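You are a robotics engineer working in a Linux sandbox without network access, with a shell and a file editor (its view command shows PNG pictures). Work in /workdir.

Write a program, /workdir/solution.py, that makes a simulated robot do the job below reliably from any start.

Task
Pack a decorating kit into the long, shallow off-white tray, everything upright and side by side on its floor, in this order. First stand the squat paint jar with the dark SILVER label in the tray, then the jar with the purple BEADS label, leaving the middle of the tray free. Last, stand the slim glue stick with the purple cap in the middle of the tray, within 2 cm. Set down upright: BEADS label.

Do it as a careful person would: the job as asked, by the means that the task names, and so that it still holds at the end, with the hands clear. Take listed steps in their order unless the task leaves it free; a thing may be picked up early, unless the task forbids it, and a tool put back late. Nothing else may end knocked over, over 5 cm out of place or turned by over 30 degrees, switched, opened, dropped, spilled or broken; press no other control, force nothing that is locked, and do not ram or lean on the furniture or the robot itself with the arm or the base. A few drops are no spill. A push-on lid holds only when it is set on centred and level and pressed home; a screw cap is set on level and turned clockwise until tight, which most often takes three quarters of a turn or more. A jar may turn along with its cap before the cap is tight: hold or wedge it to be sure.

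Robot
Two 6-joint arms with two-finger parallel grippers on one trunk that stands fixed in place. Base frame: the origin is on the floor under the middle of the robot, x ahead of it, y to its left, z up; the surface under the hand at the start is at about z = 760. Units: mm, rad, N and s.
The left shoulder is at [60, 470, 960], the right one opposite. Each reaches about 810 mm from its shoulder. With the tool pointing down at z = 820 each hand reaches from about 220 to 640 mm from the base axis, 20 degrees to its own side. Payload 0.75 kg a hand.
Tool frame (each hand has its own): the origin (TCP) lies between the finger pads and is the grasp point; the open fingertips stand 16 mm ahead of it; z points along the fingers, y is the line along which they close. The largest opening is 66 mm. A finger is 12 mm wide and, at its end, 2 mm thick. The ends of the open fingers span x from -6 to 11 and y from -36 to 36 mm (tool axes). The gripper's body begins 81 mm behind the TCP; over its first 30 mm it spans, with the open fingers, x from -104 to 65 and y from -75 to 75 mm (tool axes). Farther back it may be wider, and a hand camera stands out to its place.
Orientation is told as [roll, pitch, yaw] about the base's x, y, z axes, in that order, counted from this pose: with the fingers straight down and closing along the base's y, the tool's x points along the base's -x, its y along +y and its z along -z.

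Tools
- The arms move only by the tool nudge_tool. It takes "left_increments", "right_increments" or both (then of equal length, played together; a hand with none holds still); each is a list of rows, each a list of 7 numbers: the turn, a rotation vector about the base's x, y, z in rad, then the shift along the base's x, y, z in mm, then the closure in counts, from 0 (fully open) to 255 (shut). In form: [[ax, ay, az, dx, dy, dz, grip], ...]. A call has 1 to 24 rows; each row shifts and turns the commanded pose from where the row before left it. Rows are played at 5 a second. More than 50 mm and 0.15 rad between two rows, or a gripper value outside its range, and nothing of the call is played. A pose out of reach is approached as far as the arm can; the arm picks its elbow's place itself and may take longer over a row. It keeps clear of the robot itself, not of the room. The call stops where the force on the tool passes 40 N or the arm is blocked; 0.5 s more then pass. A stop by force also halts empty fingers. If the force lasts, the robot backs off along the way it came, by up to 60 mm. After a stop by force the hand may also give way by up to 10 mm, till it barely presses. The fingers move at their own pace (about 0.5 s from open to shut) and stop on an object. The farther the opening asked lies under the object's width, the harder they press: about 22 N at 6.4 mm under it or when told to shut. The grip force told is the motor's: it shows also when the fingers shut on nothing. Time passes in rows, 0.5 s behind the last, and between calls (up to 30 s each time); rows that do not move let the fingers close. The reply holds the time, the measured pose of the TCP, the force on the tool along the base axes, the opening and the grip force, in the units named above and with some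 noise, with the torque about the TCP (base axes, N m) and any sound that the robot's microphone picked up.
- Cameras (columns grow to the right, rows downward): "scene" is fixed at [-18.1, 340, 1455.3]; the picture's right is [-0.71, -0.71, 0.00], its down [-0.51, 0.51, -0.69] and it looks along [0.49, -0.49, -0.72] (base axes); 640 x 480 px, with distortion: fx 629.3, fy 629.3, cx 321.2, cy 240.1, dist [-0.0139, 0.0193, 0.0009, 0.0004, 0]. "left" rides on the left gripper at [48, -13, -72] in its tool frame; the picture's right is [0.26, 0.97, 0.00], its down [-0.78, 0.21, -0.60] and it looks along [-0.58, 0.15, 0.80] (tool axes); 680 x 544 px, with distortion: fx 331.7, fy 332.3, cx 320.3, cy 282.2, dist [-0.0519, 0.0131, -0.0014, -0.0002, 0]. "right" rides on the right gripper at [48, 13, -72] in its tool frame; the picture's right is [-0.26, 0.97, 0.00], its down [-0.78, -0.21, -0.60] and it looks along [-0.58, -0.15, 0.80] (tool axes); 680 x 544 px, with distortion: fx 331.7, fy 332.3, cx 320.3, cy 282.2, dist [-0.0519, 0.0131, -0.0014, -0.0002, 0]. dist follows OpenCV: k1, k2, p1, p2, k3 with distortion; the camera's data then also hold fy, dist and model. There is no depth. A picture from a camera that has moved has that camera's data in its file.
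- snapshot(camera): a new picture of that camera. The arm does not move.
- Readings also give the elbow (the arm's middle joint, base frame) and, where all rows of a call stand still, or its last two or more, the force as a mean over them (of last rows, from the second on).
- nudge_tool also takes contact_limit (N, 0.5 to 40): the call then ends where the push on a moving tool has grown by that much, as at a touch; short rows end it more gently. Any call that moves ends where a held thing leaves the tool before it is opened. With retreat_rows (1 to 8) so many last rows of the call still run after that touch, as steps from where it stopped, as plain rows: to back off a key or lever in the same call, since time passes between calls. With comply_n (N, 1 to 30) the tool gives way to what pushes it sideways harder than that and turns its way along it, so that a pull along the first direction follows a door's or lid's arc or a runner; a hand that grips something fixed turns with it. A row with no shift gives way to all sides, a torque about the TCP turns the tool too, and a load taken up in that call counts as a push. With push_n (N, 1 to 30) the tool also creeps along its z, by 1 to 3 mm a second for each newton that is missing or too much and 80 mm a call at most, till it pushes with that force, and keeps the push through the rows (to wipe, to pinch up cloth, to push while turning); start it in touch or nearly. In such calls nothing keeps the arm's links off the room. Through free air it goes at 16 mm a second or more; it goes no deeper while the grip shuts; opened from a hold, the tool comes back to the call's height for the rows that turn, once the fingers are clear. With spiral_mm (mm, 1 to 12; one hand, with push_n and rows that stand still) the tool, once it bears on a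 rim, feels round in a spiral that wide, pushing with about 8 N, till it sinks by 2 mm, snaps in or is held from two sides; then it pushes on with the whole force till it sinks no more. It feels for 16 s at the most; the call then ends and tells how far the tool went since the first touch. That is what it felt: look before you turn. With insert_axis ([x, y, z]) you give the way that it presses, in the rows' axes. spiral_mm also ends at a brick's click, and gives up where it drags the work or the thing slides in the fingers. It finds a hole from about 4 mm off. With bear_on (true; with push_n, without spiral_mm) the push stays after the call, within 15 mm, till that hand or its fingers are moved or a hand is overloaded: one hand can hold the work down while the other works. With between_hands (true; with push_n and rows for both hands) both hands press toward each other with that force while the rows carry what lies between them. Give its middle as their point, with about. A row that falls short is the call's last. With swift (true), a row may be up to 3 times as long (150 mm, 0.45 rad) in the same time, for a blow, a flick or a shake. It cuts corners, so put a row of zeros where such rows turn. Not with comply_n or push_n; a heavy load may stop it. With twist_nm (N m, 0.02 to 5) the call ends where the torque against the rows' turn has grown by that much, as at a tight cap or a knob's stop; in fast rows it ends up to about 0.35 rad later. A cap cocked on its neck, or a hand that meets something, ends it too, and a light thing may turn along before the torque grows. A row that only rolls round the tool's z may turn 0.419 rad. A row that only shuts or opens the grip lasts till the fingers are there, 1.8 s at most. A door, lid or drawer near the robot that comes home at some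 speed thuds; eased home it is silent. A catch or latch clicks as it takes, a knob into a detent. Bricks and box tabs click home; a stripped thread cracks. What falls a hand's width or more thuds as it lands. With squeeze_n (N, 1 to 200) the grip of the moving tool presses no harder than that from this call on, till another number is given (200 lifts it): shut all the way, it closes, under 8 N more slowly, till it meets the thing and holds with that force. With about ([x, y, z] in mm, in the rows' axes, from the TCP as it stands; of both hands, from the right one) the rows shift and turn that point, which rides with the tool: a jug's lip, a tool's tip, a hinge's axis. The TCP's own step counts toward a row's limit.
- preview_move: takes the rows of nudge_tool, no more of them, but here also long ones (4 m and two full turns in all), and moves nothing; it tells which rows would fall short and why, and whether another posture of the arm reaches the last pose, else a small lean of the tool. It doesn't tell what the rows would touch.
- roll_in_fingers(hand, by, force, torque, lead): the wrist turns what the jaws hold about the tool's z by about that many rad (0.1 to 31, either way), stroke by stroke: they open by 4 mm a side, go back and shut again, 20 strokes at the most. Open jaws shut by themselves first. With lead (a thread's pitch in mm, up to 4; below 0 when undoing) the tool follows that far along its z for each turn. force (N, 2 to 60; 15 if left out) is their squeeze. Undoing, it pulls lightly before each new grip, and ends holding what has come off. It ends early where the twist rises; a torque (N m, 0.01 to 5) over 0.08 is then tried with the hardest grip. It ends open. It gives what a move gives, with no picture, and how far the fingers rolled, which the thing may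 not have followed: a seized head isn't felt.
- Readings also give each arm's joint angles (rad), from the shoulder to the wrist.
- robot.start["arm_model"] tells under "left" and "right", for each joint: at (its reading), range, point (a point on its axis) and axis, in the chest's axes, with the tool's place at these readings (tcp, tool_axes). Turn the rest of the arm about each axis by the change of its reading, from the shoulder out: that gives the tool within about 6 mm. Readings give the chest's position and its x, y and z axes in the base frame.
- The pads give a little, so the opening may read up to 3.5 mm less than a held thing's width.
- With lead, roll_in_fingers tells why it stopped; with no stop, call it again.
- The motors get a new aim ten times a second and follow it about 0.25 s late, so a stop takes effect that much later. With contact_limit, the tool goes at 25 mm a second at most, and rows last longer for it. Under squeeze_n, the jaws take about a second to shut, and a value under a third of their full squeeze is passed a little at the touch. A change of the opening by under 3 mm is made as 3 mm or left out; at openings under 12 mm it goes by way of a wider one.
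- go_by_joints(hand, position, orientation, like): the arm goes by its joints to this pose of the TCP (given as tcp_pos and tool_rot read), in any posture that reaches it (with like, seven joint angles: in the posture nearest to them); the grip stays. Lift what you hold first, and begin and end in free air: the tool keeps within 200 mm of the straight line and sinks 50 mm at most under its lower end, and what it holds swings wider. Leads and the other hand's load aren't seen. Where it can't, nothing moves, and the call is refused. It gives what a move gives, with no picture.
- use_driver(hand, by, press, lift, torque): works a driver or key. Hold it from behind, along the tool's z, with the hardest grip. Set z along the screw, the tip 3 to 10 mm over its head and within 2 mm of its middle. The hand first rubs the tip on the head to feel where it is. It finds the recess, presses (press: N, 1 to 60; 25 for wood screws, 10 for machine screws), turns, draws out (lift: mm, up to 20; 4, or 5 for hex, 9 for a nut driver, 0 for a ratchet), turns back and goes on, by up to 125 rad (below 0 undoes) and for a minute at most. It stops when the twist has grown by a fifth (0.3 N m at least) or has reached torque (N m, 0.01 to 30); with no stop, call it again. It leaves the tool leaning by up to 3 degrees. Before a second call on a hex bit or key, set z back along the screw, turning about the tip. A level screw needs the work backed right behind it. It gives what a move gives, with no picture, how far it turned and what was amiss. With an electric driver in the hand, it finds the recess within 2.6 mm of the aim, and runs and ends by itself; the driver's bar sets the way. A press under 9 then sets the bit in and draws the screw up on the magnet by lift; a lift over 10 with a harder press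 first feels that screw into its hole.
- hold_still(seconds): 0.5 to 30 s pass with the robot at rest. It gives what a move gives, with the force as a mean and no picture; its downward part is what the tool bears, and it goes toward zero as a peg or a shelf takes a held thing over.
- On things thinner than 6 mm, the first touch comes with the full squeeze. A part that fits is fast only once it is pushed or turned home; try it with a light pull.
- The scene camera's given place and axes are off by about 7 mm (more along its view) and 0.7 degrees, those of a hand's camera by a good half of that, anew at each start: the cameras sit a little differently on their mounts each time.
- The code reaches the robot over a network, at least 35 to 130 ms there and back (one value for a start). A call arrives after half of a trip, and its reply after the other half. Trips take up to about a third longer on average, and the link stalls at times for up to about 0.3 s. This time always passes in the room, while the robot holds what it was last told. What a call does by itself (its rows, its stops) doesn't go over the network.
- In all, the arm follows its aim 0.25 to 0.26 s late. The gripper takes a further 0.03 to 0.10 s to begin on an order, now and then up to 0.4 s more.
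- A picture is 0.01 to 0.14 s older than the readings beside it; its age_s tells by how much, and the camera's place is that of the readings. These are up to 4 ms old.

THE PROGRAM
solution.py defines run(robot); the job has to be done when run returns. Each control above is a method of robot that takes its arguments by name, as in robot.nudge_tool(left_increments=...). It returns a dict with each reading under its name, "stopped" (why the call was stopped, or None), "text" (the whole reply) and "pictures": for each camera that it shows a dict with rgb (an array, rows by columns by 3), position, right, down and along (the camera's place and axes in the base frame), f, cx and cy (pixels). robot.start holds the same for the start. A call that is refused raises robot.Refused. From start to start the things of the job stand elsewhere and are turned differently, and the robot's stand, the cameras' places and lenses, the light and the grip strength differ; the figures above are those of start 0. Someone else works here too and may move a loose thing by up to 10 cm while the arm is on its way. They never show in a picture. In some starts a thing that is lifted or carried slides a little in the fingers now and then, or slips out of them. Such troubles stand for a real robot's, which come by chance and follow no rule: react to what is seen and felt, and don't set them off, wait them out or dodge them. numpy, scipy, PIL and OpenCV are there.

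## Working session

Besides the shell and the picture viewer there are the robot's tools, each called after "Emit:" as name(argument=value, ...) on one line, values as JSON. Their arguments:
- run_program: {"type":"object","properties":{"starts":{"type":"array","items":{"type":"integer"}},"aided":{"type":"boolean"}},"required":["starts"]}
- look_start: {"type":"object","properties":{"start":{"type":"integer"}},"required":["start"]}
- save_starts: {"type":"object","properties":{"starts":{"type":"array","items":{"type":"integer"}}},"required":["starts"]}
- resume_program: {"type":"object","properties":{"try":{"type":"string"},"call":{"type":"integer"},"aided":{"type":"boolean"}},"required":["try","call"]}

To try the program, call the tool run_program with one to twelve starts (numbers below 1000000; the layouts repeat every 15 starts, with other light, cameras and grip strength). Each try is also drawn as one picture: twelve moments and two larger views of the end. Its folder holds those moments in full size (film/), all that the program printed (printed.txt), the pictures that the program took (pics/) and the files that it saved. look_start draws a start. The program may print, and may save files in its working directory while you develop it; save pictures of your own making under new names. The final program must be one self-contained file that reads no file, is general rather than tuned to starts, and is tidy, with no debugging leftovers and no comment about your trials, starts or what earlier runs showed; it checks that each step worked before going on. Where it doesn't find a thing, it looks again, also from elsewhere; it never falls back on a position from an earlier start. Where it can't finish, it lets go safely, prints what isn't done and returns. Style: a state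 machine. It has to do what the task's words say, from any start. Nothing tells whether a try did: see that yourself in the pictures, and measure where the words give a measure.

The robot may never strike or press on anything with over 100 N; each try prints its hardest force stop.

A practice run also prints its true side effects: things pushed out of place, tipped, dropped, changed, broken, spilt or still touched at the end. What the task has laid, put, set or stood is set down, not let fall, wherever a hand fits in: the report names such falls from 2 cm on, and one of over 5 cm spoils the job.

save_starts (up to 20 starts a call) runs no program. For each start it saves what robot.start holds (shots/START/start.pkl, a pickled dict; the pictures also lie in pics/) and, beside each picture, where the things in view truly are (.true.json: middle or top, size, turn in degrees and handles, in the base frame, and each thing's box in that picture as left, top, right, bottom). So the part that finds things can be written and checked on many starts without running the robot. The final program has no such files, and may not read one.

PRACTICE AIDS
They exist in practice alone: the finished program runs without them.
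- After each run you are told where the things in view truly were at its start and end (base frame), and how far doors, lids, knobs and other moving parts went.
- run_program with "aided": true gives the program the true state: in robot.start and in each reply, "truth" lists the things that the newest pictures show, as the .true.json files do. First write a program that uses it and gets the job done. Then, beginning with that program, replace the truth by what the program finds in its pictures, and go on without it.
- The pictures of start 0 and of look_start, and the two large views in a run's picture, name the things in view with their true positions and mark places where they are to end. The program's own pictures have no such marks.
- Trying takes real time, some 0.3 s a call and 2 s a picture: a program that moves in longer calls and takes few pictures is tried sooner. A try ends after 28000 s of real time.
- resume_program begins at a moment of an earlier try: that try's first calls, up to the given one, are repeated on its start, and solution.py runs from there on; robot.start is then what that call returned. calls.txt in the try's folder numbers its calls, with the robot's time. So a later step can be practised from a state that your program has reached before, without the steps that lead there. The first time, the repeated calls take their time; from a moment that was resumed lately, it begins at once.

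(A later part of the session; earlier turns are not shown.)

```bash
cd /workdir && cat src/3_arm.py src/4_belief.py
```

```text
# ---------------------------------------------------------------- arms

class MotionStopped(Exception):
    """A move ended early, on a force or because what the hand held has left it."""


class Arm:
    """One arm: its kinematics, and moves that lead each joint by what its friction holds back."""

    JOINTS = [0, 1, 3, 4, 5, 6]
    WAIST, SHOULDER, ELBOW, ROLL, WRIST = range(5)

    def __init__(self, robot, hand):
        self.robot, self.hand = robot, hand
        model, chest = robot.start["arm_model"][hand], np.array(robot.start["chest position"])
        self.points = np.array(model["point"])[self.JOINTS] + chest
        axes = np.array(model["axis"])[self.JOINTS]
        self.axes = axes / np.linalg.norm(axes, axis=1)[:, None]
        self.reference = np.array(model["at"])[self.JOINTS]
        self.home = Pose(Rotation.from_matrix(np.array(model["tool_axes"]).T).as_matrix(), np.array(model["tcp"]) + chest)
        self.shoulder = self.points[self.SHOULDER]
        self.hand_length = np.linalg.norm(self.home.p - self.points[self.WRIST])
        self.read(robot.start)
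        self.command = None  # not known at the start, nor after a stop of either arm
        self.opening = FULL_GAP
        self.lead_up = np.array([2.0, -2.0, 5.0, 3.0, 4.0, 4.0]) * 1e-3
        self.lead_down = np.array([-2.0, -38.0, -14.0, -3.0, -8.0, -4.0]) * 1e-3

    def read(self, reply):
        self.q = np.array(reply[self.hand + "_joint angles"])[self.JOINTS]
        self.gap = reply[self.hand + "_finger_gap"]
        self.grip_force = reply[self.hand + "_grip_force"]

    def chain(self, q):
        """The tool's pose at these joint angles, with a point on each joint's axis and that axis."""
        link, points, axes = Pose(np.eye(3), np.zeros(3)), [], []
        for point, axis, angle in zip(self.points, self.axes, q - self.reference):
            points.append(link.apply(point))
            axes.append(link.R @ axis)
            rotation = turn(axis * angle)
            link = link @ Pose(rotation, point - rotation @ point)
        return link @ self.home, np.array(points), np.array(axes)

    def solve(self, goal, q):
        """The joint angles near q that bring the tool to a pose."""
        for _ in range(40):
            tool, points, axes = self.chain(q)
            error = np.concatenate([goal.p - tool.p, 200.0 * turn_vector(goal.R @ tool.R.T)])
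            if np.abs(error).max() < 0.01:
                break
            jacobian = np.vstack([np.cross(axes, tool.p - points).T, 200.0 * axes.T])
            change = np.linalg.solve(jacobian.T @ jacobian + 4.0 * np.eye(6), jacobian.T @ error)
            q = q + change * min(1.0, 0.3 / np.abs(change).max())
        return q

    def posture(self, tool):
        """For a pose of the tool: the wrist's distance from the shoulder, and the wrist's three angles."""
        wrist = tool.p - self.hand_length * tool.R[:, 2] - self.shoulder
        stretch = np.linalg.norm(wrist)
        dip = np.arccos(min(stretch / 606.0, 1.0)) - np.arcsin(wrist[2] / stretch)
        forearm = turn(bearing(wrist) * UP) @ turn([0.0, dip, 0.0])
        local = forearm.T @ tool.R
        bend = np.arccos(np.clip(local[0, 2], -1.0, 1.0))
        return stretch, np.arctan2(local[1, 2], -local[2, 2]), bend, np.arctan2(local[0, 1], -local[0, 0])

    def anchor(self):
        """Moves are steps from the commanded pose; make that a known one, where the arm stands."""
        if self.command is None:
            q = self.resting_command()
            pose = self.chain(q)[0]
            angles = Rotation.from_matrix(pose.R @ TOOL_DOWN.T).as_euler("xyz")
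            self.command = pose
            with suppress(self.robot.Refused):
                self.read(self.robot.go_by_joints(hand=self.hand, position=pose.p.tolist(), orientation=angles.tolist(),
                                                  like=np.insert(q, 2, 0.0).tolist()))

    def lead(self):
        """How far each joint's command lies from its reading."""
        self.anchor()
        return self.solve(self.command, self.q) - self.q

    def play(self, commands, rests):
        """Send joint commands as rows, and then some rows that stand still."""
        self.anchor()
        poses = []
        for q in commands:
            poses += (poses[-1] if poses else self.command).steps_to(self.chain(q)[0], 45.0, 0.14)
        poses += [poses[-1]] * rests
        grip = int(round(255 * (1 - self.opening / FULL_GAP)))
        for first in range(0, len(poses), 24):
            chunk = poses[first:first + 24]
            rows = [[*turn_vector(b.R @ a.R.T).tolist(), *(b.p - a.p).tolist(), grip]
                    for a, b in zip([self.command] + chunk, chunk)]
            reply = self.robot.nudge_tool(**{self.hand + "_increments": rows})
            self.read(reply)
            self.command = chunk[-1]
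            if reply["stopped"] or np.abs(self.lead()).max() > 0.15:
                raise MotionStopped(reply["stopped"] or f"the {self.hand} arm fell short")

    def follow(self, path):
        """Bring the joints' readings along a path, and learn from where they end."""
        if min(q[self.WRIST] for q in path) < min(0.12, self.q[self.WRIST] - 0.05):
            raise MotionStopped(f"the {self.hand} wrist would have to flip over")
        lead, last, travel, commands = self.lead(), self.q, np.zeros(6), []
        for q in path:
            change = q - last
            wanted = np.where(change > 0, self.lead_up, self.lead_down)
            lead = lead + np.clip(wanted - lead, -8 * np.abs(change), 8 * np.abs(change))
            travel = np.where(change * travel > 0, travel + change, change)
            commands.append(q + lead)
            last = q
        self.play(commands, rests=1)
        self.learn(np.where(np.abs(travel) > 0.015, np.sign(travel), 0.0))

    def learn(self, directions):
        """Note the lead of the joints that have just moved in these directions."""
        surprise = self.lead() - np.where(directions > 0, self.lead_up, self.lead_down)
        surprise = np.clip(surprise, -0.03, 0.03) * (directions != 0)
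        shared = np.array([0.6, 0.1, 0.5, 0.6, 0.6, 0.6])
        self.lead_up += surprise * np.where(directions > 0, 0.8, shared)
        self.lead_down += surprise * np.where(directions < 0, 0.8, shared)

    def resting_command(self):
        """A command in the middle of each joint's dead band, under which none of them creeps."""
        return self.q + (self.lead_up + self.lead_down) / 2

    def trim(self, changes):
        """Turn single joints by a little. All but the waist take a run-up, since they jump from rest."""
        rest = self.resting_command()
        rest[self.SHOULDER] = (self.q + self.lead())[self.SHOULDER]
        back, goal, directions = rest.copy(), rest.copy(), np.zeros(6)
        for joint, change in changes.items():
            directions[joint] = np.sign(change)
            goal[joint] = self.q[joint] + change + (self.lead_up if change > 0 else self.lead_down)[joint]
            if joint != self.WAIST:
                back[joint] = goal[joint] - directions[joint] * max(0.04, abs(change))
        before = self.q
        self.play([back, back, (back + goal) / 2, goal], rests=1)
        directions[self.WAIST] *= abs(self.q - before)[self.WAIST] > 0.001
        self.learn(directions)

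    def dip(self, angle):
        """Lower the hand by the shoulder alone, so that the other joints' friction plays no part."""
        start = self.resting_command()
        start[self.SHOULDER] = self.q[self.SHOULDER] + self.lead_up[self.SHOULDER]
        count = max(1, int(np.ceil(angle / 0.008)))
        self.play([start + np.eye(6)[self.SHOULDER] * angle * (k + 1) / count for k in range(count)], rests=1)

    def set_opening(self, opening):
        self.opening = opening
        self.play([self.resting_command()], rests=3)


# ---------------------------------------------------------------- what is where

@dataclass
class Fit:
    """The filter's state after fitting outlines, and how well they agree with the picture."""
    x: np.ndarray
    P: np.ndarray
    inliers: float = 0.0
    support: float = 0.0  # share of the uncovered outline that has its edge in place
    pinned: bool = False  # whether those edges face enough ways to fix the place
    surprise: float = 0.0  # squared distance from the state before, in standard deviations

    def merit(self):
        return self.support if self.inliers > 9.0 and self.surprise < 25.0 else 0.0


class Belief:
    """A Kalman filter over the errors of the joints and cameras and the poses of the things."""

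    def __init__(self, arms, views):
        self.arms = arms
        names = ["scene", *HANDS, *(hand + " mount" for hand in HANDS), *SHAPES]
        self.slot = {name: slice(6 * k, 6 * k + 6) for k, name in enumerate(names)}
        self.x = np.zeros(6 * len(names))
        self.P = np.zeros((len(self.x), len(self.x)))
        self.loosen("scene", [6.0] * 3 + [0.009] * 3)
        for hand in HANDS:
            self.loosen(hand, [0.015, 0.02, 0.02, 0.035, 0.035, 0.04])
            self.loosen(hand + " mount", [4.5, 3.0, 4.5] + [0.005] * 3)
        self.scene = views["scene"].given
        self.mounts = {hand: arms[hand].chain(arms[hand].q)[0].inverse() @ views[hand].given for hand in HANDS}
        self.last_q = {hand: arms[hand].q for hand in HANDS}
        self.base = {}
        self.holder = {}

    def loosen(self, name, deviations):
        self.P[self.slot[name], self.slot[name]] += np.diag(np.square(deviations))

    def loosen_along(self, name, shift):
        """Allow for a thing to have slid by about this much, either way."""
        self.P[self.slot[name], self.slot[name]][:3, :3] += np.outer(shift, shift)

    def put(self, name, pose, deviations, holder=None):
        """Start a thing afresh at a pose in the base frame, or in the tool frame of the hand that holds it."""
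        slot = self.slot[name]
        self.x[slot], self.P[slot, :], self.P[:, slot] = 0.0, 0.0, 0.0
        self.base[name], self.holder[name] = pose, holder
        self.loosen(name, deviations)

    def forget(self, name):
        self.base.pop(name, None)
        self.holder.pop(name, None)

    def knows(self, name):
        return name in self.base

    def drift(self, hand):
        """Play and sag change as the arm moves."""
        moved = np.abs(self.arms[hand].q - self.last_q[hand])
        self.last_q[hand] = self.arms[hand].q
        play = np.array([1.2, 0.5, 0.7, 1.5, 1.0, 1.0]) * 1e-3 * np.minimum(1.0, 0.3 + moved / 0.01)
        self.loosen(hand, np.hypot(play, 0.003 * np.sqrt(moved.max())))

    # Each of the following gives a pose, and the twist that a change of the state gives it.

    def tool_twists(self, hand, x):
        arm = self.arms[hand]
        tool, points, axes = arm.chain(arm.q + x[self.slot[hand]])
        twists = np.zeros((6, len(x)))
        twists[:, self.slot[hand]] = np.vstack([np.cross(points, axes).T, axes.T])
        return tool, twists

    def part_twists(self, name, base, pivot, hand, x):
        parent, twists = self.tool_twists(hand, x) if hand else (Pose(np.eye(3), np.zeros(3)), np.zeros((6, len(x))))
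        shift, rotation = x[self.slot[name]][:3], turn(x[self.slot[name]][3:])
        pivot = base.apply(pivot)
        pose = parent @ Pose(rotation @ base.R, rotation @ (base.p - pivot) + pivot + shift)
        lever = skew(parent.apply(pivot + shift)) @ parent.R
        twists[:, self.slot[name]] = np.block([[parent.R, lever], [np.zeros((3, 3)), parent.R]])
        return pose, twists

    def camera_twists(self, camera, x):
        if camera == "scene":
            return self.part_twists("scene", self.scene, np.zeros(3), None, x)
        return self.part_twists(camera + " mount", self.mounts[camera], np.zeros(3), camera, x)

    def body_twists(self, name, x):
        if name in HANDS:
            return self.tool_twists(name, x)
        return self.part_twists(name, self.base[name], SHAPES[name].grip_z * UP, self.holder[name], x)

    def pose(self, name):
        """The pose of a thing, or of a hand's tool, in the base frame."""
        return self.body_twists(name, self.x)[0]

    def camera(self, camera):
        return self.camera_twists(camera, self.x)[0]

    def joint_error(self, hand):
        return self.x[self.slot[hand]]

    def spread(self, name, camera):
        """How uncertain a thing's place is as seen from a camera, in the worst direction."""
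        pose, twists = self.body_twists(name, self.x)
        middle = pose.apply(SHAPES[name].grip_z * UP)
        moves = np.hstack([np.eye(3), -skew(middle)]) @ (twists - self.camera_twists(camera, self.x)[1])
        return np.sqrt(np.linalg.eigvalsh(moves @ self.P @ moves.T)[-1])

    def copy(self):
        other = copy.copy(self)
        other.x, other.P, other.base, other.holder = self.x.copy(), self.P.copy(), dict(self.base), dict(self.holder)
        return other

    def fit(self, view, name, features, mask, guess=None, reaches=(5, 3, 2, 2)):
        """Fit the features' outlines to a picture, beginning at a guessed pose. Changes nothing."""
        x = self.x
        for reach in reaches:
            relative = self.camera_twists(view.camera, x)[0].inverse() @ (guess or self.body_twists(name, x)[0])
            guess, expected, misses, clear = None, *view.measure(features, relative, mask, reach)
            if clear.sum() < 8:
                return Fit(self.x, self.P)
            edges, misses = expected[clear], misses[clear]
            edges.pixels += misses[:, None] * edges.normals
            tolerance = np.hypot(0.6, 0.2 * view.focal[0] / relative.apply(edges.points)[:, 2])
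            for _ in range(3):
                weights = 1 / (1 + (misses / np.maximum(tolerance, reach / 3)) ** 2)
                errors, slopes = self.edge_errors(view, name, edges, x)
                # All edges may lie a little too far in or out together.
                weighted = slopes.T * weights - np.outer(slopes.T @ weights, weights) / (weights.sum() + 6.0)
                gain = np.linalg.inv(np.eye(len(x)) + weighted @ slopes @ self.P)
                pull = gain @ weighted @ (slopes @ (x - self.x) - errors)
                x = self.x + self.P @ pull
                misses = self.edge_errors(view, name, edges, x)[0]
        agreement = np.exp(-0.5 * (misses / tolerance) ** 2)
        share, facing = agreement.sum() / len(expected), edges.normals.T * agreement @ edges.normals
        weakest = np.linalg.eigvals(np.linalg.solve(expected.normals.T @ expected.normals + 2.0 * np.eye(2),
                                                    facing + 2.0 * share * np.eye(2))).real.min()
        P = self.P @ gain
        return Fit(x, (P + P.T) / 2, agreement.sum(), np.sqrt(share * weakest), np.linalg.eigvalsh(facing)[0] > 2.0,
                   pull @ self.P @ pull)

    def edge_errors(self, view, name, edges, x):
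        """How far each outline point lies outside its edge, in pixels, and how that changes with the state."""
        camera, camera_twists = self.camera_twists(view.camera, x)
        body, body_twists = self.body_twists(name, x)
        world = body.apply(edges.points)
        seen = camera.inverse().apply(world)
        pixels = view.project(seen)
        slope = np.column_stack([((view.project(seen + 0.01 * axis) - pixels) * edges.normals).sum(axis=1) / 0.01
                                 for axis in np.eye(3)]) @ camera.R.T
        slopes = np.hstack([slope, np.cross(world, slope)]) @ (body_twists - camera_twists)
        return ((pixels - edges.pixels) * edges.normals).sum(axis=1), slopes

    def accept(self, fit):
        self.x, self.P = fit.x.copy(), fit.P.copy()
```

```bash
cd /workdir && cat src/5_eyes.py
```

```text
# ---------------------------------------------------------------- looking

SEEN, MOVED, HIDDEN, MISSING = "seen", "moved", "hidden", "missing"
TABLE_MIDDLE = np.array([450.0, 0.0, TABLE_Z])


class Eyes:
    """Takes pictures and keeps the belief up to date with them."""

    def __init__(self, robot, arms):
        self.robot, self.arms = robot, arms
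        self.first_views = {camera: View(camera, picture) for camera, picture in robot.start["pictures"].items()}
        self.belief = Belief(arms, self.first_views)
        self.uncalibrated, self.lost_at, self.held_pattern = set(HANDS), {}, None

    def snap(self, camera):
        if camera in HANDS:
            self.belief.drift(camera)
        return View(camera, self.robot.snapshot(camera=camera)["pictures"][camera])

    def lose(self, name):
        """Give up a thing's place, and keep it only as the place to search first."""
        self.lost_at[name] = self.belief.pose(name).apply(SHAPES[name].grip_z * UP)
        self.belief.forget(name)

    def robot_solids(self, hand, own_camera):
        arm, tool = self.arms[hand], self.belief.pose(hand)
        solids = [tool.apply(on_finger(part, side, arm.gap)) for part in (FINGER_END, FINGER_ROOT) for side in (-1, 1)]
        if own_camera:
            return solids
        solids.append(tool.apply(box([-45, 45], [-75, 75], [-60, -125])))
        solids.append(tool.apply(box([-104, 65], [-30, 30], [-75, -150])))
        joints = arm.chain(arm.q + self.belief.joint_error(hand))[1][[Arm.SHOULDER, Arm.ELBOW, Arm.WRIST]]
        ends = [*joints, tool.apply(-120.0 * UP)]
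        corners = box([-35, 35], [-35, 35], [-35, 35])
        return solids + [np.vstack([a + corners, b + corners]) for a, b in zip(ends, ends[1:])]

    def mask(self, view, name):
        """The part of a picture where a thing's edges can show: not under other things, nor against one of its colour."""
        belief = self.belief
        to_camera = belief.camera(view.camera).inverse()
        bodies = {thing: (to_camera @ belief.pose(thing)).apply(SHAPES[thing].body) for thing in ORDER if belief.knows(thing)}
        own = bodies.pop(name, None)
        before = [to_camera.apply(solid) for hand in HANDS for solid in self.robot_solids(hand, hand == view.camera)]
        if own is None:
            return view.open_mask(before + list(bodies.values()))
        behind = []
        for thing, body in bodies.items():
            ranges = [flat_length(belief.pose(each).p - belief.camera(view.camera).p) for each in (thing, name)]
            if ranges[0] < ranges[1]:
                before.append(body)
            elif (name, thing) != ("glue", "silver"):
                behind.append(body)
        return view.open_mask(before) * np.maximum(view.open_mask(behind), view.interior(own))

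    def calibrate_fingers(self, view):
        """Find how the hand's camera sits, from where its fingers appear."""
        hand = view.camera
        features = [finger_feature(side, self.arms[hand].gap) for side in (-1, 1)]
        fit = self.belief.fit(view, hand, features, view.open_mask([]), reaches=(30, 20, 14, 10, 6, 4, 2, 2))
        if fit.support > 0.5 and fit.surprise < 30.0:
            self.belief.accept(fit)
            self.uncalibrated.discard(hand)

    # finding things anew

    def freedom(self, name, pose):
        """How far a newly found thing may be from a pose. Near the tray it may rest on the rim, elsewhere on the table only."""
        if name == "tray":
            return [40.0, 40.0, 0.0, 0.0, 0.0, 0.3]
        spin = 0.3 * is_lying(pose)
        if self.belief.knows("tray"):
            body = (self.belief.pose("tray").inverse() @ pose).apply(SHAPES[name].body)
            if np.all(np.maximum(body.min(axis=0), -body.max(axis=0))[:2] < TRAY_HALF + 20.0):
                return [40.0, 40.0, 6.0, 0.2, 0.2, spin]
        return [40.0, 40.0, 0.0, 0.0, 0.0, spin]

    def plausibility(self, name, pose):
        """1 for a free place where the hands work with ease; less far out, or far from where the thing was lost."""
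        shape = SHAPES[name]
        stretch = min(flat_length(pose.p - arm.shoulder) for arm in self.arms.values())
        if pose.p[0] < 150.0 or not 170.0 < stretch < 760.0:
            return 0.0
        standing = [as_obstacle(thing, self.belief.pose(thing)) for thing in ORDER
                    if thing != name and self.belief.knows(thing) and not is_lying(self.belief.pose(thing))]
        if name != "tray" and clearance(pose.apply(np.outer([0.2, 0.5, 0.8], shape.height * UP)), standing) < 0.0:
            return 0.0
        strayed = flat_length(pose.p - self.lost_at.get(name, pose.p))
        return min(1.0, (620.0 / stretch) ** 2) * np.clip(1.25 - strayed / 600.0, 0.6, 1.0)

    def side_pixels(self, view, name, pose, mask):
        """Pixels all over what shows of a thing's side."""
        shape, relative = SHAPES[name], self.belief.camera(view.camera).inverse() @ pose
        side = np.array([shape.radius * heading(bearing(relative.inverse().p) + angle) + z * UP
                         for angle in np.linspace(-1.2, 1.2, 17) for z in np.linspace(3.0, shape.label_top, 12)])
        pixels = view.project(relative.apply(side))
        return pixels[view.sample(mask * view.open_mask([relative.apply(shape.feature.points)]), pixels) > 0.5]

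    def likeness(self, view, name, pose, mask):
        """How well a picture fits a thing apart from its outline: its label, else a patterned body and an even lid."""
        if name == "tray" or (name == "glue" and not is_lying(pose)):
            return 1.0
        side = self.side_pixels(view, name, pose, mask)
        if name in JARS and view.label(side):
            return float(view.label(side) == name)
        pattern = np.ptp(np.percentile(view.sample(view.light, side), [4, 96])) if len(side) > 25 else 0.2
        likeness = np.clip(pattern / 0.25, 0.3, 1.0)
        if name in JARS and not is_lying(pose):
            top = np.vstack([ring(radius, SHAPES[name].height, 12) for radius in (6.0, 13.0, 20.0)])
            pixels = view.project((self.belief.camera(view.camera).inverse() @ pose).apply(top))
            lid = view.sample(view.light, pixels)[view.sample(mask, pixels) > 0.5]
            likeness *= len(lid) > 10 and np.percentile(lid, 90) < 0.8 and np.ptp(np.percentile(lid, [10, 90])) < 0.15
        return likeness

    def is_other_jar(self, view, name):
        side = self.side_pixels(view, name, self.belief.pose(name), self.mask(view, name))
        return name in JARS and view.label(side) not in (name, None)

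    def candidates(self, view, name, around, reach, lying):
        """Poses in which a thing may stand or lie around a place, as (merit, pose)."""
        shape, trial, mask, found = SHAPES[name], self.belief.copy(), self.mask(view, name), []
        if lying:
            start = laid(name, around, 0.0)
            yaws = np.radians(np.arange(0, 360, 12))
        else:
            start = upright([around[0], around[1], TABLE_Z])
            yaws = np.radians(np.arange(0, 180, 6)) if name == "tray" else [0.0]
        hits = view.scan(shape.landmark, trial.camera(view.camera), start, reach, yaws, mask)
        for score, hit in islice((pair for pair in hits if self.plausibility(name, pair[1])), 6):
            trial.x, trial.P = self.belief.x.copy(), self.belief.P.copy()
            trial.put(name, hit, self.freedom(name, hit))
            fit = trial.fit(view, name, [shape.landmark], mask, reaches=(8, 5, 3, 2, 2))
            if fit.pinned and fit.merit():
                trial.accept(fit)
                pose = trial.pose(name)
                weight = min(1.0, score / 0.6) * self.plausibility(name, pose) * self.likeness(view, name, pose, mask)
                found.append((fit.merit() * weight, pose))
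        return found

    def settle(self, view, name, pose):
        """Believe a thing to be where a picture shows it, whatever was believed before."""
        self.belief.put(name, pose, self.freedom(name, pose))
        self.belief.accept(self.belief.fit(view, name, [SHAPES[name].feature], self.mask(view, name)))
        self.lost_at.pop(name, None)

    def discover(self, view, names):
        """Search a picture for things whose place is not known; gives the names of those found."""
        options, found = [], set()
        for name in names:
            searches = [(TABLE_MIDDLE, 900.0, False)]
            if name in self.lost_at and name != "tray":
                searches.append((self.lost_at[name], 320.0, True))
            options += [(merit, name, pose) for search in searches for merit, pose in self.candidates(view, name, *search)]
        for merit, name, pose in sorted(options, key=lambda option: -option[0]):
            if merit < (0.33 if name == "tray" else 0.47) or name in found:
                continue
            top = (self.belief.camera(view.camera).inverse() @ pose).apply(SHAPES[name].feature.points)
            if np.mean(view.sample(self.mask(view, name), view.project(top)) > 0.5) > 0.3:
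                self.settle(view, name, pose)
                found.add(name)
        return found

    # following known things

    def track(self, view, name):
        """Fit a known thing where it is expected, or else where someone may have moved it."""
        belief, feature = self.belief, SHAPES[name].feature
        camera, pose, mask = belief.camera(view.camera), belief.pose(name), self.mask(view, name)
        sight = camera.p - pose.apply(SHAPES[name].height * UP)
        slope = sight[2] / np.linalg.norm(sight)
        outline = view.outline(feature, camera.inverse() @ pose)
        shown = len(view.uncovered(outline, mask))
        if slope < {"tray": 0.42, "glue": 0.0}.get(name, 0.33) or shown < max(14, 0.15 * len(outline)):
            return HIDDEN
        fits = [belief.fit(view, name, [feature], mask)]
        if fits[0].merit() < 0.7:
            reach = np.clip(3.0 * belief.spread(name, view.camera) / max(slope, 0.4), 10.0, 70.0)
            yaws = [-0.07, 0.0, 0.07] if name == "tray" or is_lying(pose) else [0.0]
            fits += [belief.fit(view, name, [feature], mask, hit, (8, 5, 3, 2, 2))
                     for _, hit in islice(view.scan(feature, camera, pose, reach, yaws, mask), 2)]
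        best = max(fits, key=Fit.merit)
        if best.merit() < 0.55:
            merit, found = max(self.candidates(view, name, pose.p, 130.0, False), key=lambda pair: pair[0], default=(0.0, None))
            if merit > max(0.5, best.merit() + 0.15):
                self.settle(view, name, found)
                return MOVED if displacement(name, pose, belief.pose(name)) > 8.0 else SEEN
        if best.merit() > 0.4 and (best.pinned or belief.spread(name, view.camera) < 4.0):
            belief.accept(best)
            return SEEN if best.pinned else HIDDEN
        faint = all(fit.support < 0.25 or fit.surprise > 25.0 for fit in fits)
        return MISSING if faint and shown > 0.4 * len(outline) else HIDDEN

    def take_hold(self, name, hand):
        """From now on a thing rides with a hand, in the middle between the fingers."""
        held = self.belief.pose(hand).inverse() @ self.belief.pose(name)
        held.p[1] -= held.apply(SHAPES[name].grip_z * UP)[1]
        self.belief.put(name, held, [1.5, 0.5, 1.5, 0.015, 0.02, 0.015], hand)
        self.held_pattern = None

    def body_pattern(self, view, name, mask):
        """The fine detail on a thing's body; NaN elsewhere."""
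        body = (self.belief.camera(view.camera).inverse() @ self.belief.pose(name)).apply(SHAPES[name].body)
        return np.where(mask * view.interior(body) > 0.5, view.pattern(), np.nan)

    def looks_unchanged(self, pattern):
        """Whether the held thing's detail lies where it lay in the picture."""
        if self.held_pattern is None:
            return True
        both = np.isfinite(pattern + self.held_pattern)
        now, before = pattern[both], self.held_pattern[both]
        return now @ before >= 0.75 * np.linalg.norm(now) * np.linalg.norm(before)

    def track_held(self, view, name):
        """Fit the thing in the fingers, allowing for it to have slid or swung between them."""
        belief, shape, mask = self.belief, SHAPES[name], self.mask(view, name)
        features, pose = [shape.feature, *shape.marks], belief.pose(name)
        belief.loosen(name, [0.2, 0.1, 0.2, 0.002, 0.003, 0.002])
        best = belief.fit(view, name, features, mask)
        steady = self.looks_unchanged(self.body_pattern(view, name, mask))
        if not steady or (best.merit() > 0.5 and best.surprise > 12.0):
            trial = belief.copy()
            trial.loosen(name, [2.0, 0.3, 2.0, 0.015, 0.07, 0.02])
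            trial.loosen_along(name, 7.0 * belief.pose(view.camera).R[2])
            wide = max((trial.fit(view, name, features, mask, pose.shifted(-slide * UP), (12, 8, 5, 3, 2))
                        for slide in np.arange(-3.0, 22.0, 3.0)), key=Fit.merit)
            best = wide if wide.merit() > best.merit() - 0.02 * (best.surprise > 4.0) else best
        if best.merit() > (0.5 if steady else 0.3):
            belief.accept(best)
            if self.held_pattern is None or not steady:
                self.held_pattern = self.body_pattern(view, name, self.mask(view, name))
            return MOVED if displacement(name, pose, belief.pose(name)) > 3.0 else SEEN
        if self.held_pattern is None:
            self.held_pattern = self.body_pattern(view, name, mask)
        shown = view.uncovered(view.outline(shape.feature, belief.camera(view.camera).inverse() @ pose), mask)
        return HIDDEN if steady or len(shown) < 35 else MISSING

    def look(self, camera, doubtful, skip):
        """Take a picture and fit the things in it, the nearest first; tells how it went with each.

        A doubtful thing that a hand's camera misses is searched for anew, and so are jars that were mixed up.
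        """
        view, belief = self.snap(camera), self.belief
        if camera in self.uncalibrated and camera not in belief.holder.values():
            self.calibrate_fingers(view)
        results = dict.fromkeys(SHAPES, HIDDEN)
        names = [name for name in SHAPES if belief.knows(name) and name not in skip]
        for name in sorted(names, key=lambda name: np.linalg.norm(belief.pose(name).p - belief.camera(camera).p)):
            if belief.holder[name] == camera:
                results[name] = self.track_held(view, name)
            elif not belief.holder[name]:
                results[name] = self.track(view, name)
        if camera in HANDS and not any(belief.holder.values()):
            checked = [name for name in names if name in doubtful]
            if any(results[name] == SEEN and self.is_other_jar(view, name) for name in checked):
                for jar in JARS:
                    results[jar] = MISSING
                    belief.forget(jar)
            for name in checked:
                if results[name] == MISSING and belief.knows(name):
                    self.lose(name)
        unknown = [name for name in SHAPES if not belief.knows(name) and name not in skip]
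        results.update(dict.fromkeys(self.discover(view, unknown), MOVED))
        return results
```

```bash
cd /workdir && cat src/6_plan.py
```

```text
# ---------------------------------------------------------------- planning

LEANS = np.radians([0, 8, 15, 20, 25, 30, 35, 40, 45, 50, 55, 60, 66, 72])
RIGHTING_LEANS = np.outer(LEANS[LEANS > 0.5], [1, -1]).ravel()
TURNING_LEANS = np.radians(np.outer(np.arange(50, 145, 10), [1, -1]).ravel())
ROLLS = np.radians([0, -10, 10, -22, 22])
SWINGS = np.radians([0, -15, 15, -30, 30, -45, 45, -65, 65])
ALL_SWINGS = np.radians(np.arange(-180, 180, 20))
TRAVEL_Z = 930.0
LOOKOUT_Z = 990.0
CARRY_HEIGHT = 32.0
HOVER_HEIGHT = 25.0
STAND_OFF = 100.0


@dataclass
class Leg:
    """One pick and set-down. The fingers keep their lean to the thing, and head as given at the two places."""
    cost: float = np.inf
    hand: str = ""
    lean: float = 0.0
    pick_yaw: float = 0.0
    place_yaw: float = 0.0
    spot: np.ndarray = None  # a place on the table; none for the thing's seat in the tray
    laying: Pose = None  # the tool's pose at that spot, if the thing is only laid there another way round


def grip_pose(name, thing, yaw, lean):
    """The tool's pose when it holds a thing, with the fingertips clear of the table.

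    It holds the lid or cap, or the body where it comes from the side and the body fits between the fingers.
    """
    axes, shape = tool_axes(yaw, lean), SHAPES[name]
    by_body = abs(lean) > 1.3 and 2 * shape.radius < FULL_GAP - 8.0
    tool = thing @ Pose(axes, (0.45 * shape.height if by_body else shape.grip_z) * UP - axes @ PINCH)
    return tool.shifted(max(0.0, TABLE_Z + 16.0 - tool.apply(PINCH)[2]) * UP)


def drawn_back(tool, distance):
    return tool.shifted(-distance * tool.R[:, 2])


def opening_for(name, spare):
    return min(FULL_GAP, SHAPES[name].grip_width + spare)


class Planner:
    """Chooses hands, leans, headings and ways that stay within reach and clear of the other things."""

    def __init__(self, arms, belief):
        self.arms, self.belief = arms, belief
        self.silver_side = heading(0.0)  # points from the middle of the tray toward the end for the SILVER jar
        self.first_places = {}
        self.failed = []  # (name, hand, yaw) of the grips that came to nothing

    def obstacles(self, skip):
        return [as_obstacle(name, self.belief.pose(name)) for name in ORDER if name != skip and self.belief.knows(name)]

    def seat(self, name):
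        """Where a thing's foot is to stand in the tray: the stick goes halfway between the jars."""
        tray, shape = self.belief.pose("tray"), SHAPES[name]
        axis = tray.R[:, 0] * (1.0 if tray.R[:, 0] @ self.silver_side > 0 else -1.0)
        along = shape.seat if name == "silver" else -shape.seat
        if name == "glue" and all(self.belief.knows(jar) for jar in JARS):
            jars = sum((self.belief.pose(jar).p - tray.p) @ axis for jar in JARS)
            along = np.clip((jars - SHAPES["silver"].radius + SHAPES["beads"].radius) / 2, -7.0, 7.0)
        return tray.p + along * axis + (shape.seat_z - TABLE_Z) * UP

    def strain(self, hand, tool):
        """How awkward a pose is for an arm; infinite where it is out of reach or the gripper meets the table."""
        stretch, roll, bend, spin = self.arms[hand].posture(tool)
        if not (215.0 < stretch < 592.0 and 0.3 < bend < 2.05 and abs(roll) < 1.9 and abs(spin) < 2.7) \
                or tool.apply(GRIPPER_BODY)[:, 2].min() < TABLE_Z + 12.0:
            return np.inf
        return (max(0.0, stretch - 555.0) / 20) ** 2 + (max(0.0, 0.55 - bend) / 0.15) ** 2

    def grips(self, hand, name, thing, lean, yaws, gap, obstacles):
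        """The feasible ones of some (cost, yaw) grips on a thing, as (cost, yaw, tool), the best first."""
        skin, found = hand_skin(gap), []
        for cost, yaw in yaws:
            tool = grip_pose(name, thing, yaw, lean)
            cost += max(self.strain(hand, pose) for pose in (tool, drawn_back(tool, STAND_OFF)))
            if cost < np.inf and tool.apply(skin)[:, 2].min() > TABLE_Z + 2.0:
                room = min(clearance(drawn_back(tool, back).apply(skin), obstacles) for back in (0.0, 25.0, 60.0, STAND_OFF))
                if room > 1.0:
                    found.append((cost + (max(0.0, 20.0 - room) / 7) ** 2, yaw, tool))
        return sorted(found, key=lambda grip: grip[0])

    def can_carry(self, hand, start, end):
        return all(self.strain(hand, pose.shifted(CARRY_HEIGHT * UP)) < np.inf for pose in start.steps_to(end, 80.0, 0.2))

    def arrival(self, hand, name, lean, start, foot, obstacles, righting):
        """(cost, yaw) of the best way to stand a held thing at a place, coming from a pose of the tool."""
        if clearance(foot[None], obstacles) < SHAPES[name].radius:
            return np.inf, 0.0
        outward = bearing(foot - self.arms[hand].shoulder) + np.pi * (lean < 0)
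        yaws = [(swing ** 2 / 2, outward + swing) for swing in ALL_SWINGS] if righting \
            else [(3.0 * abs(swing), outward + swing) for swing in SWINGS]
        for cost, yaw, tool in self.grips(hand, name, upright(foot), lean, yaws, opening_for(name, 10.0), obstacles):
            if self.can_carry(hand, start, tool):
                return cost, yaw
        return np.inf, 0.0

    def picks(self, hand, name, thing, lean, obstacles):
        """The feasible grips to pick a thing up with; those like one that has failed come late."""
        if is_lying(thing):
            yaws = [(8.0 * abs(roll), np.pi * (lean < 0) + roll) for roll in ROLLS]
        else:
            yaws = [(3.0 * abs(swing), bearing(thing.p - self.arms[hand].shoulder) + swing) for swing in SWINGS]
        failed = np.array([grip[2] for grip in self.failed if grip[:2] == (name, hand)])
        yaws = [(cost + 3.0 * np.sum(np.cos(failed - yaw) > 0.94), yaw) for cost, yaw in yaws]
        return self.grips(hand, name, thing, lean, yaws, opening_for(name, 16.0), obstacles)

    def leg(self, name, thing, foot, obstacles):
        """The best leg from a thing's pose to standing at a place. A lying thing is taken from the side of its top."""
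        best, lying = Leg(), is_lying(thing)
        for hand, lean in product(HANDS, RIGHTING_LEANS if lying else LEANS):
            cost = ((abs(lean) - 0.9) / 0.4) ** 2 if lying else ((lean - 0.2) / 0.3) ** 2
            picks = self.picks(hand, name, thing, lean, obstacles) if cost < best.cost else []
            if picks and cost + picks[0][0] < best.cost:
                pick_cost, pick_yaw, tool = picks[0]
                place_cost, place_yaw = self.arrival(hand, name, lean, tool, foot, obstacles, lying)
                if cost + pick_cost + place_cost < best.cost:
                    best = Leg(cost + pick_cost + place_cost, hand, lean, pick_yaw, place_yaw)
        return best

    def free_spots(self, name, room=25.0):
        """Places on the bare table between those where the kit was first found."""
        obstacles, spots = self.obstacles(name), []
        if self.belief.knows("tray"):
            obstacles += [(self.belief.pose("tray").apply(np.array([x, 0.0, 0.0])), 45.0, FLOOR_Z) for x in (-55, 0, 55)]
        for (a, b), share in product(combinations(self.first_places.values(), 2), (0.0, 1.0, 0.5, 0.25, 0.75)):
            spot = np.array([*(a + share * (b - a))[:2], TABLE_Z])
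            if clearance(spot[None] - 100.0 * UP, obstacles) > SHAPES[name].radius + room \
                    and all(flat_length(spot - other) > 40.0 for other in spots):
                spots.append(spot)
        return spots

    def turning_leg(self, name):
        """For a thing that lies so that no hand can stand it up: lay it on a free spot, turned so that one can."""
        thing, obstacles, best = self.belief.pose(name), self.obstacles(name), Leg()
        picks = [(cost + ((abs(lean) - np.pi / 2) / 0.5) ** 2, hand, lean, yaw, tool)
                 for hand, lean in product(HANDS, TURNING_LEANS)
                 for cost, yaw, tool in self.picks(hand, name, thing, lean, obstacles)[:1]]
        for spot, top in product(self.free_spots(name, 45.0) if picks else [], ALL_SWINGS[::2]):
            target, rest = laid(name, spot, top), None
            for cost, hand, lean, yaw, tool in picks:
                for total, _, end in self.grips(hand, name, target, lean, [(cost, yaw)], opening_for(name, 10.0), obstacles):
                    total += flat_length(spot - thing.p) / 100 + np.linalg.norm(turn_vector(end.R @ tool.R.T))
                    if total < best.cost and self.can_carry(hand, tool, end):
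                        rest = rest or self.leg(name, target, spot, obstacles)
                        if total + rest.cost < best.cost:
                            best = Leg(total + rest.cost, hand, lean, yaw, yaw, spot, end)
        return best

    def next_leg(self, name):
        """Straight to the seat where that works; else by way of a spot on the table."""
        thing, seat, obstacles = self.belief.pose(name), self.seat(name), self.obstacles(name)
        best = Leg() if is_lying(thing) else self.leg(name, thing, seat, obstacles)
        if best.cost > 22.0:
            for spot in self.free_spots(name):
                first = self.leg(name, thing, spot, obstacles)
                first.cost += 6.0 + flat_length(spot - thing.p) / 100
                if first.cost < best.cost:
                    first.cost += self.leg(name, upright(spot), seat, obstacles).cost
                    best = min(best, replace(first, spot=spot), key=lambda leg: leg.cost)
        if is_lying(thing) and best.cost > 18.0:
            turning = self.turning_leg(name)
            best = turning if turning.cost + 14.0 < best.cost else best
        return best

    def choose_ends(self):
        """Give the SILVER jar the end of the tray that makes the whole job easiest."""
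        def total(side):
            self.silver_side, cost = side, 0.0
            poses = {name: self.belief.pose(name) for name in ORDER if self.belief.knows(name)}
            for name in [jar for jar in JARS if jar in poses]:
                others = [as_obstacle(other, pose) for other, pose in poses.items() if other != name]
                cost += min(30.0, self.leg(name, poses[name], self.seat(name), others).cost)
                poses[name] = upright(self.seat(name))
            return cost
        axis = self.belief.pose("tray").R[:, 0]
        self.silver_side = min((axis, -axis), key=total)

    def carry_way(self, hand, name, goal, gate):
        """Poses that take a held thing low over the table to its goal, or to beside it along the gate."""
        start = self.belief.pose(hand)
        held = start.inverse() @ self.belief.pose(name)
        body = np.vstack([ring(SHAPES[name].radius, z, 16) for z in np.linspace(0, SHAPES[name].height, 4)])
        skin, obstacles = np.vstack([hand_skin(self.arms[hand].gap), held.apply(body)]), self.obstacles(name)
        ends = [(pose.p, clearance(pose.apply(skin), obstacles)) for pose in (start, goal)]
        across = heading(bearing(goal.p - start.p) + np.pi / 2)
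        best = (np.inf, [goal])
        for rise, bulge, side in product((0.0, 30.0, 60.0, 90.0), (0, -40, 40, -80, 80, -120, 120), (0, -65, 65)):
            cost = rise / 15 + abs(bulge) / 80 + abs(side) / 130
            if cost >= best[0]:
                continue
            end = goal.shifted(side * gate)
            first, last = start.shifted(rise * UP), end.shifted(rise * UP)
            way = [first, first.toward(last, 0.5).shifted(bulge * across), last, end]
            samples = [pose for a, b in zip([start] + way, way + [goal]) for pose in a.steps_to(b, 12.0, 0.2)]
            lack = max(min(22.0, *(room + 0.15 * np.linalg.norm(pose.p - place) for place, room in ends))
                       - clearance(pose.apply(skin), obstacles) for pose in samples)
            cost += (max(0.0, lack) / 2.5) ** 2 + min(50.0, max(self.strain(hand, pose) for pose in way))
            if cost < best[0]:
                best = (cost, way)
        return best[1]

    def lookouts(self, places):
        """Hands and their poses that overlook some places: from straight on first, then from the sides."""
        for swing, place in product((0.0, 0.7, -0.7), places):
            for hand in sorted(HANDS, key=lambda hand: flat_length(place - self.arms[hand].shoulder)):
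                yaw = bearing(place - self.arms[hand].shoulder) + swing
                for lean, back in ((0.15, 100.0), (0.45, 210.0), (0.0, 50.0)):
                    tool = Pose(tool_axes(yaw, lean), np.array([*(place - back * heading(yaw))[:2], LOOKOUT_Z]))
                    if self.strain(hand, tool) < 2.0 and flat_length(tool.p - self.arms[hand].shoulder) > 200.0:
                        yield hand, tool
                        break
```

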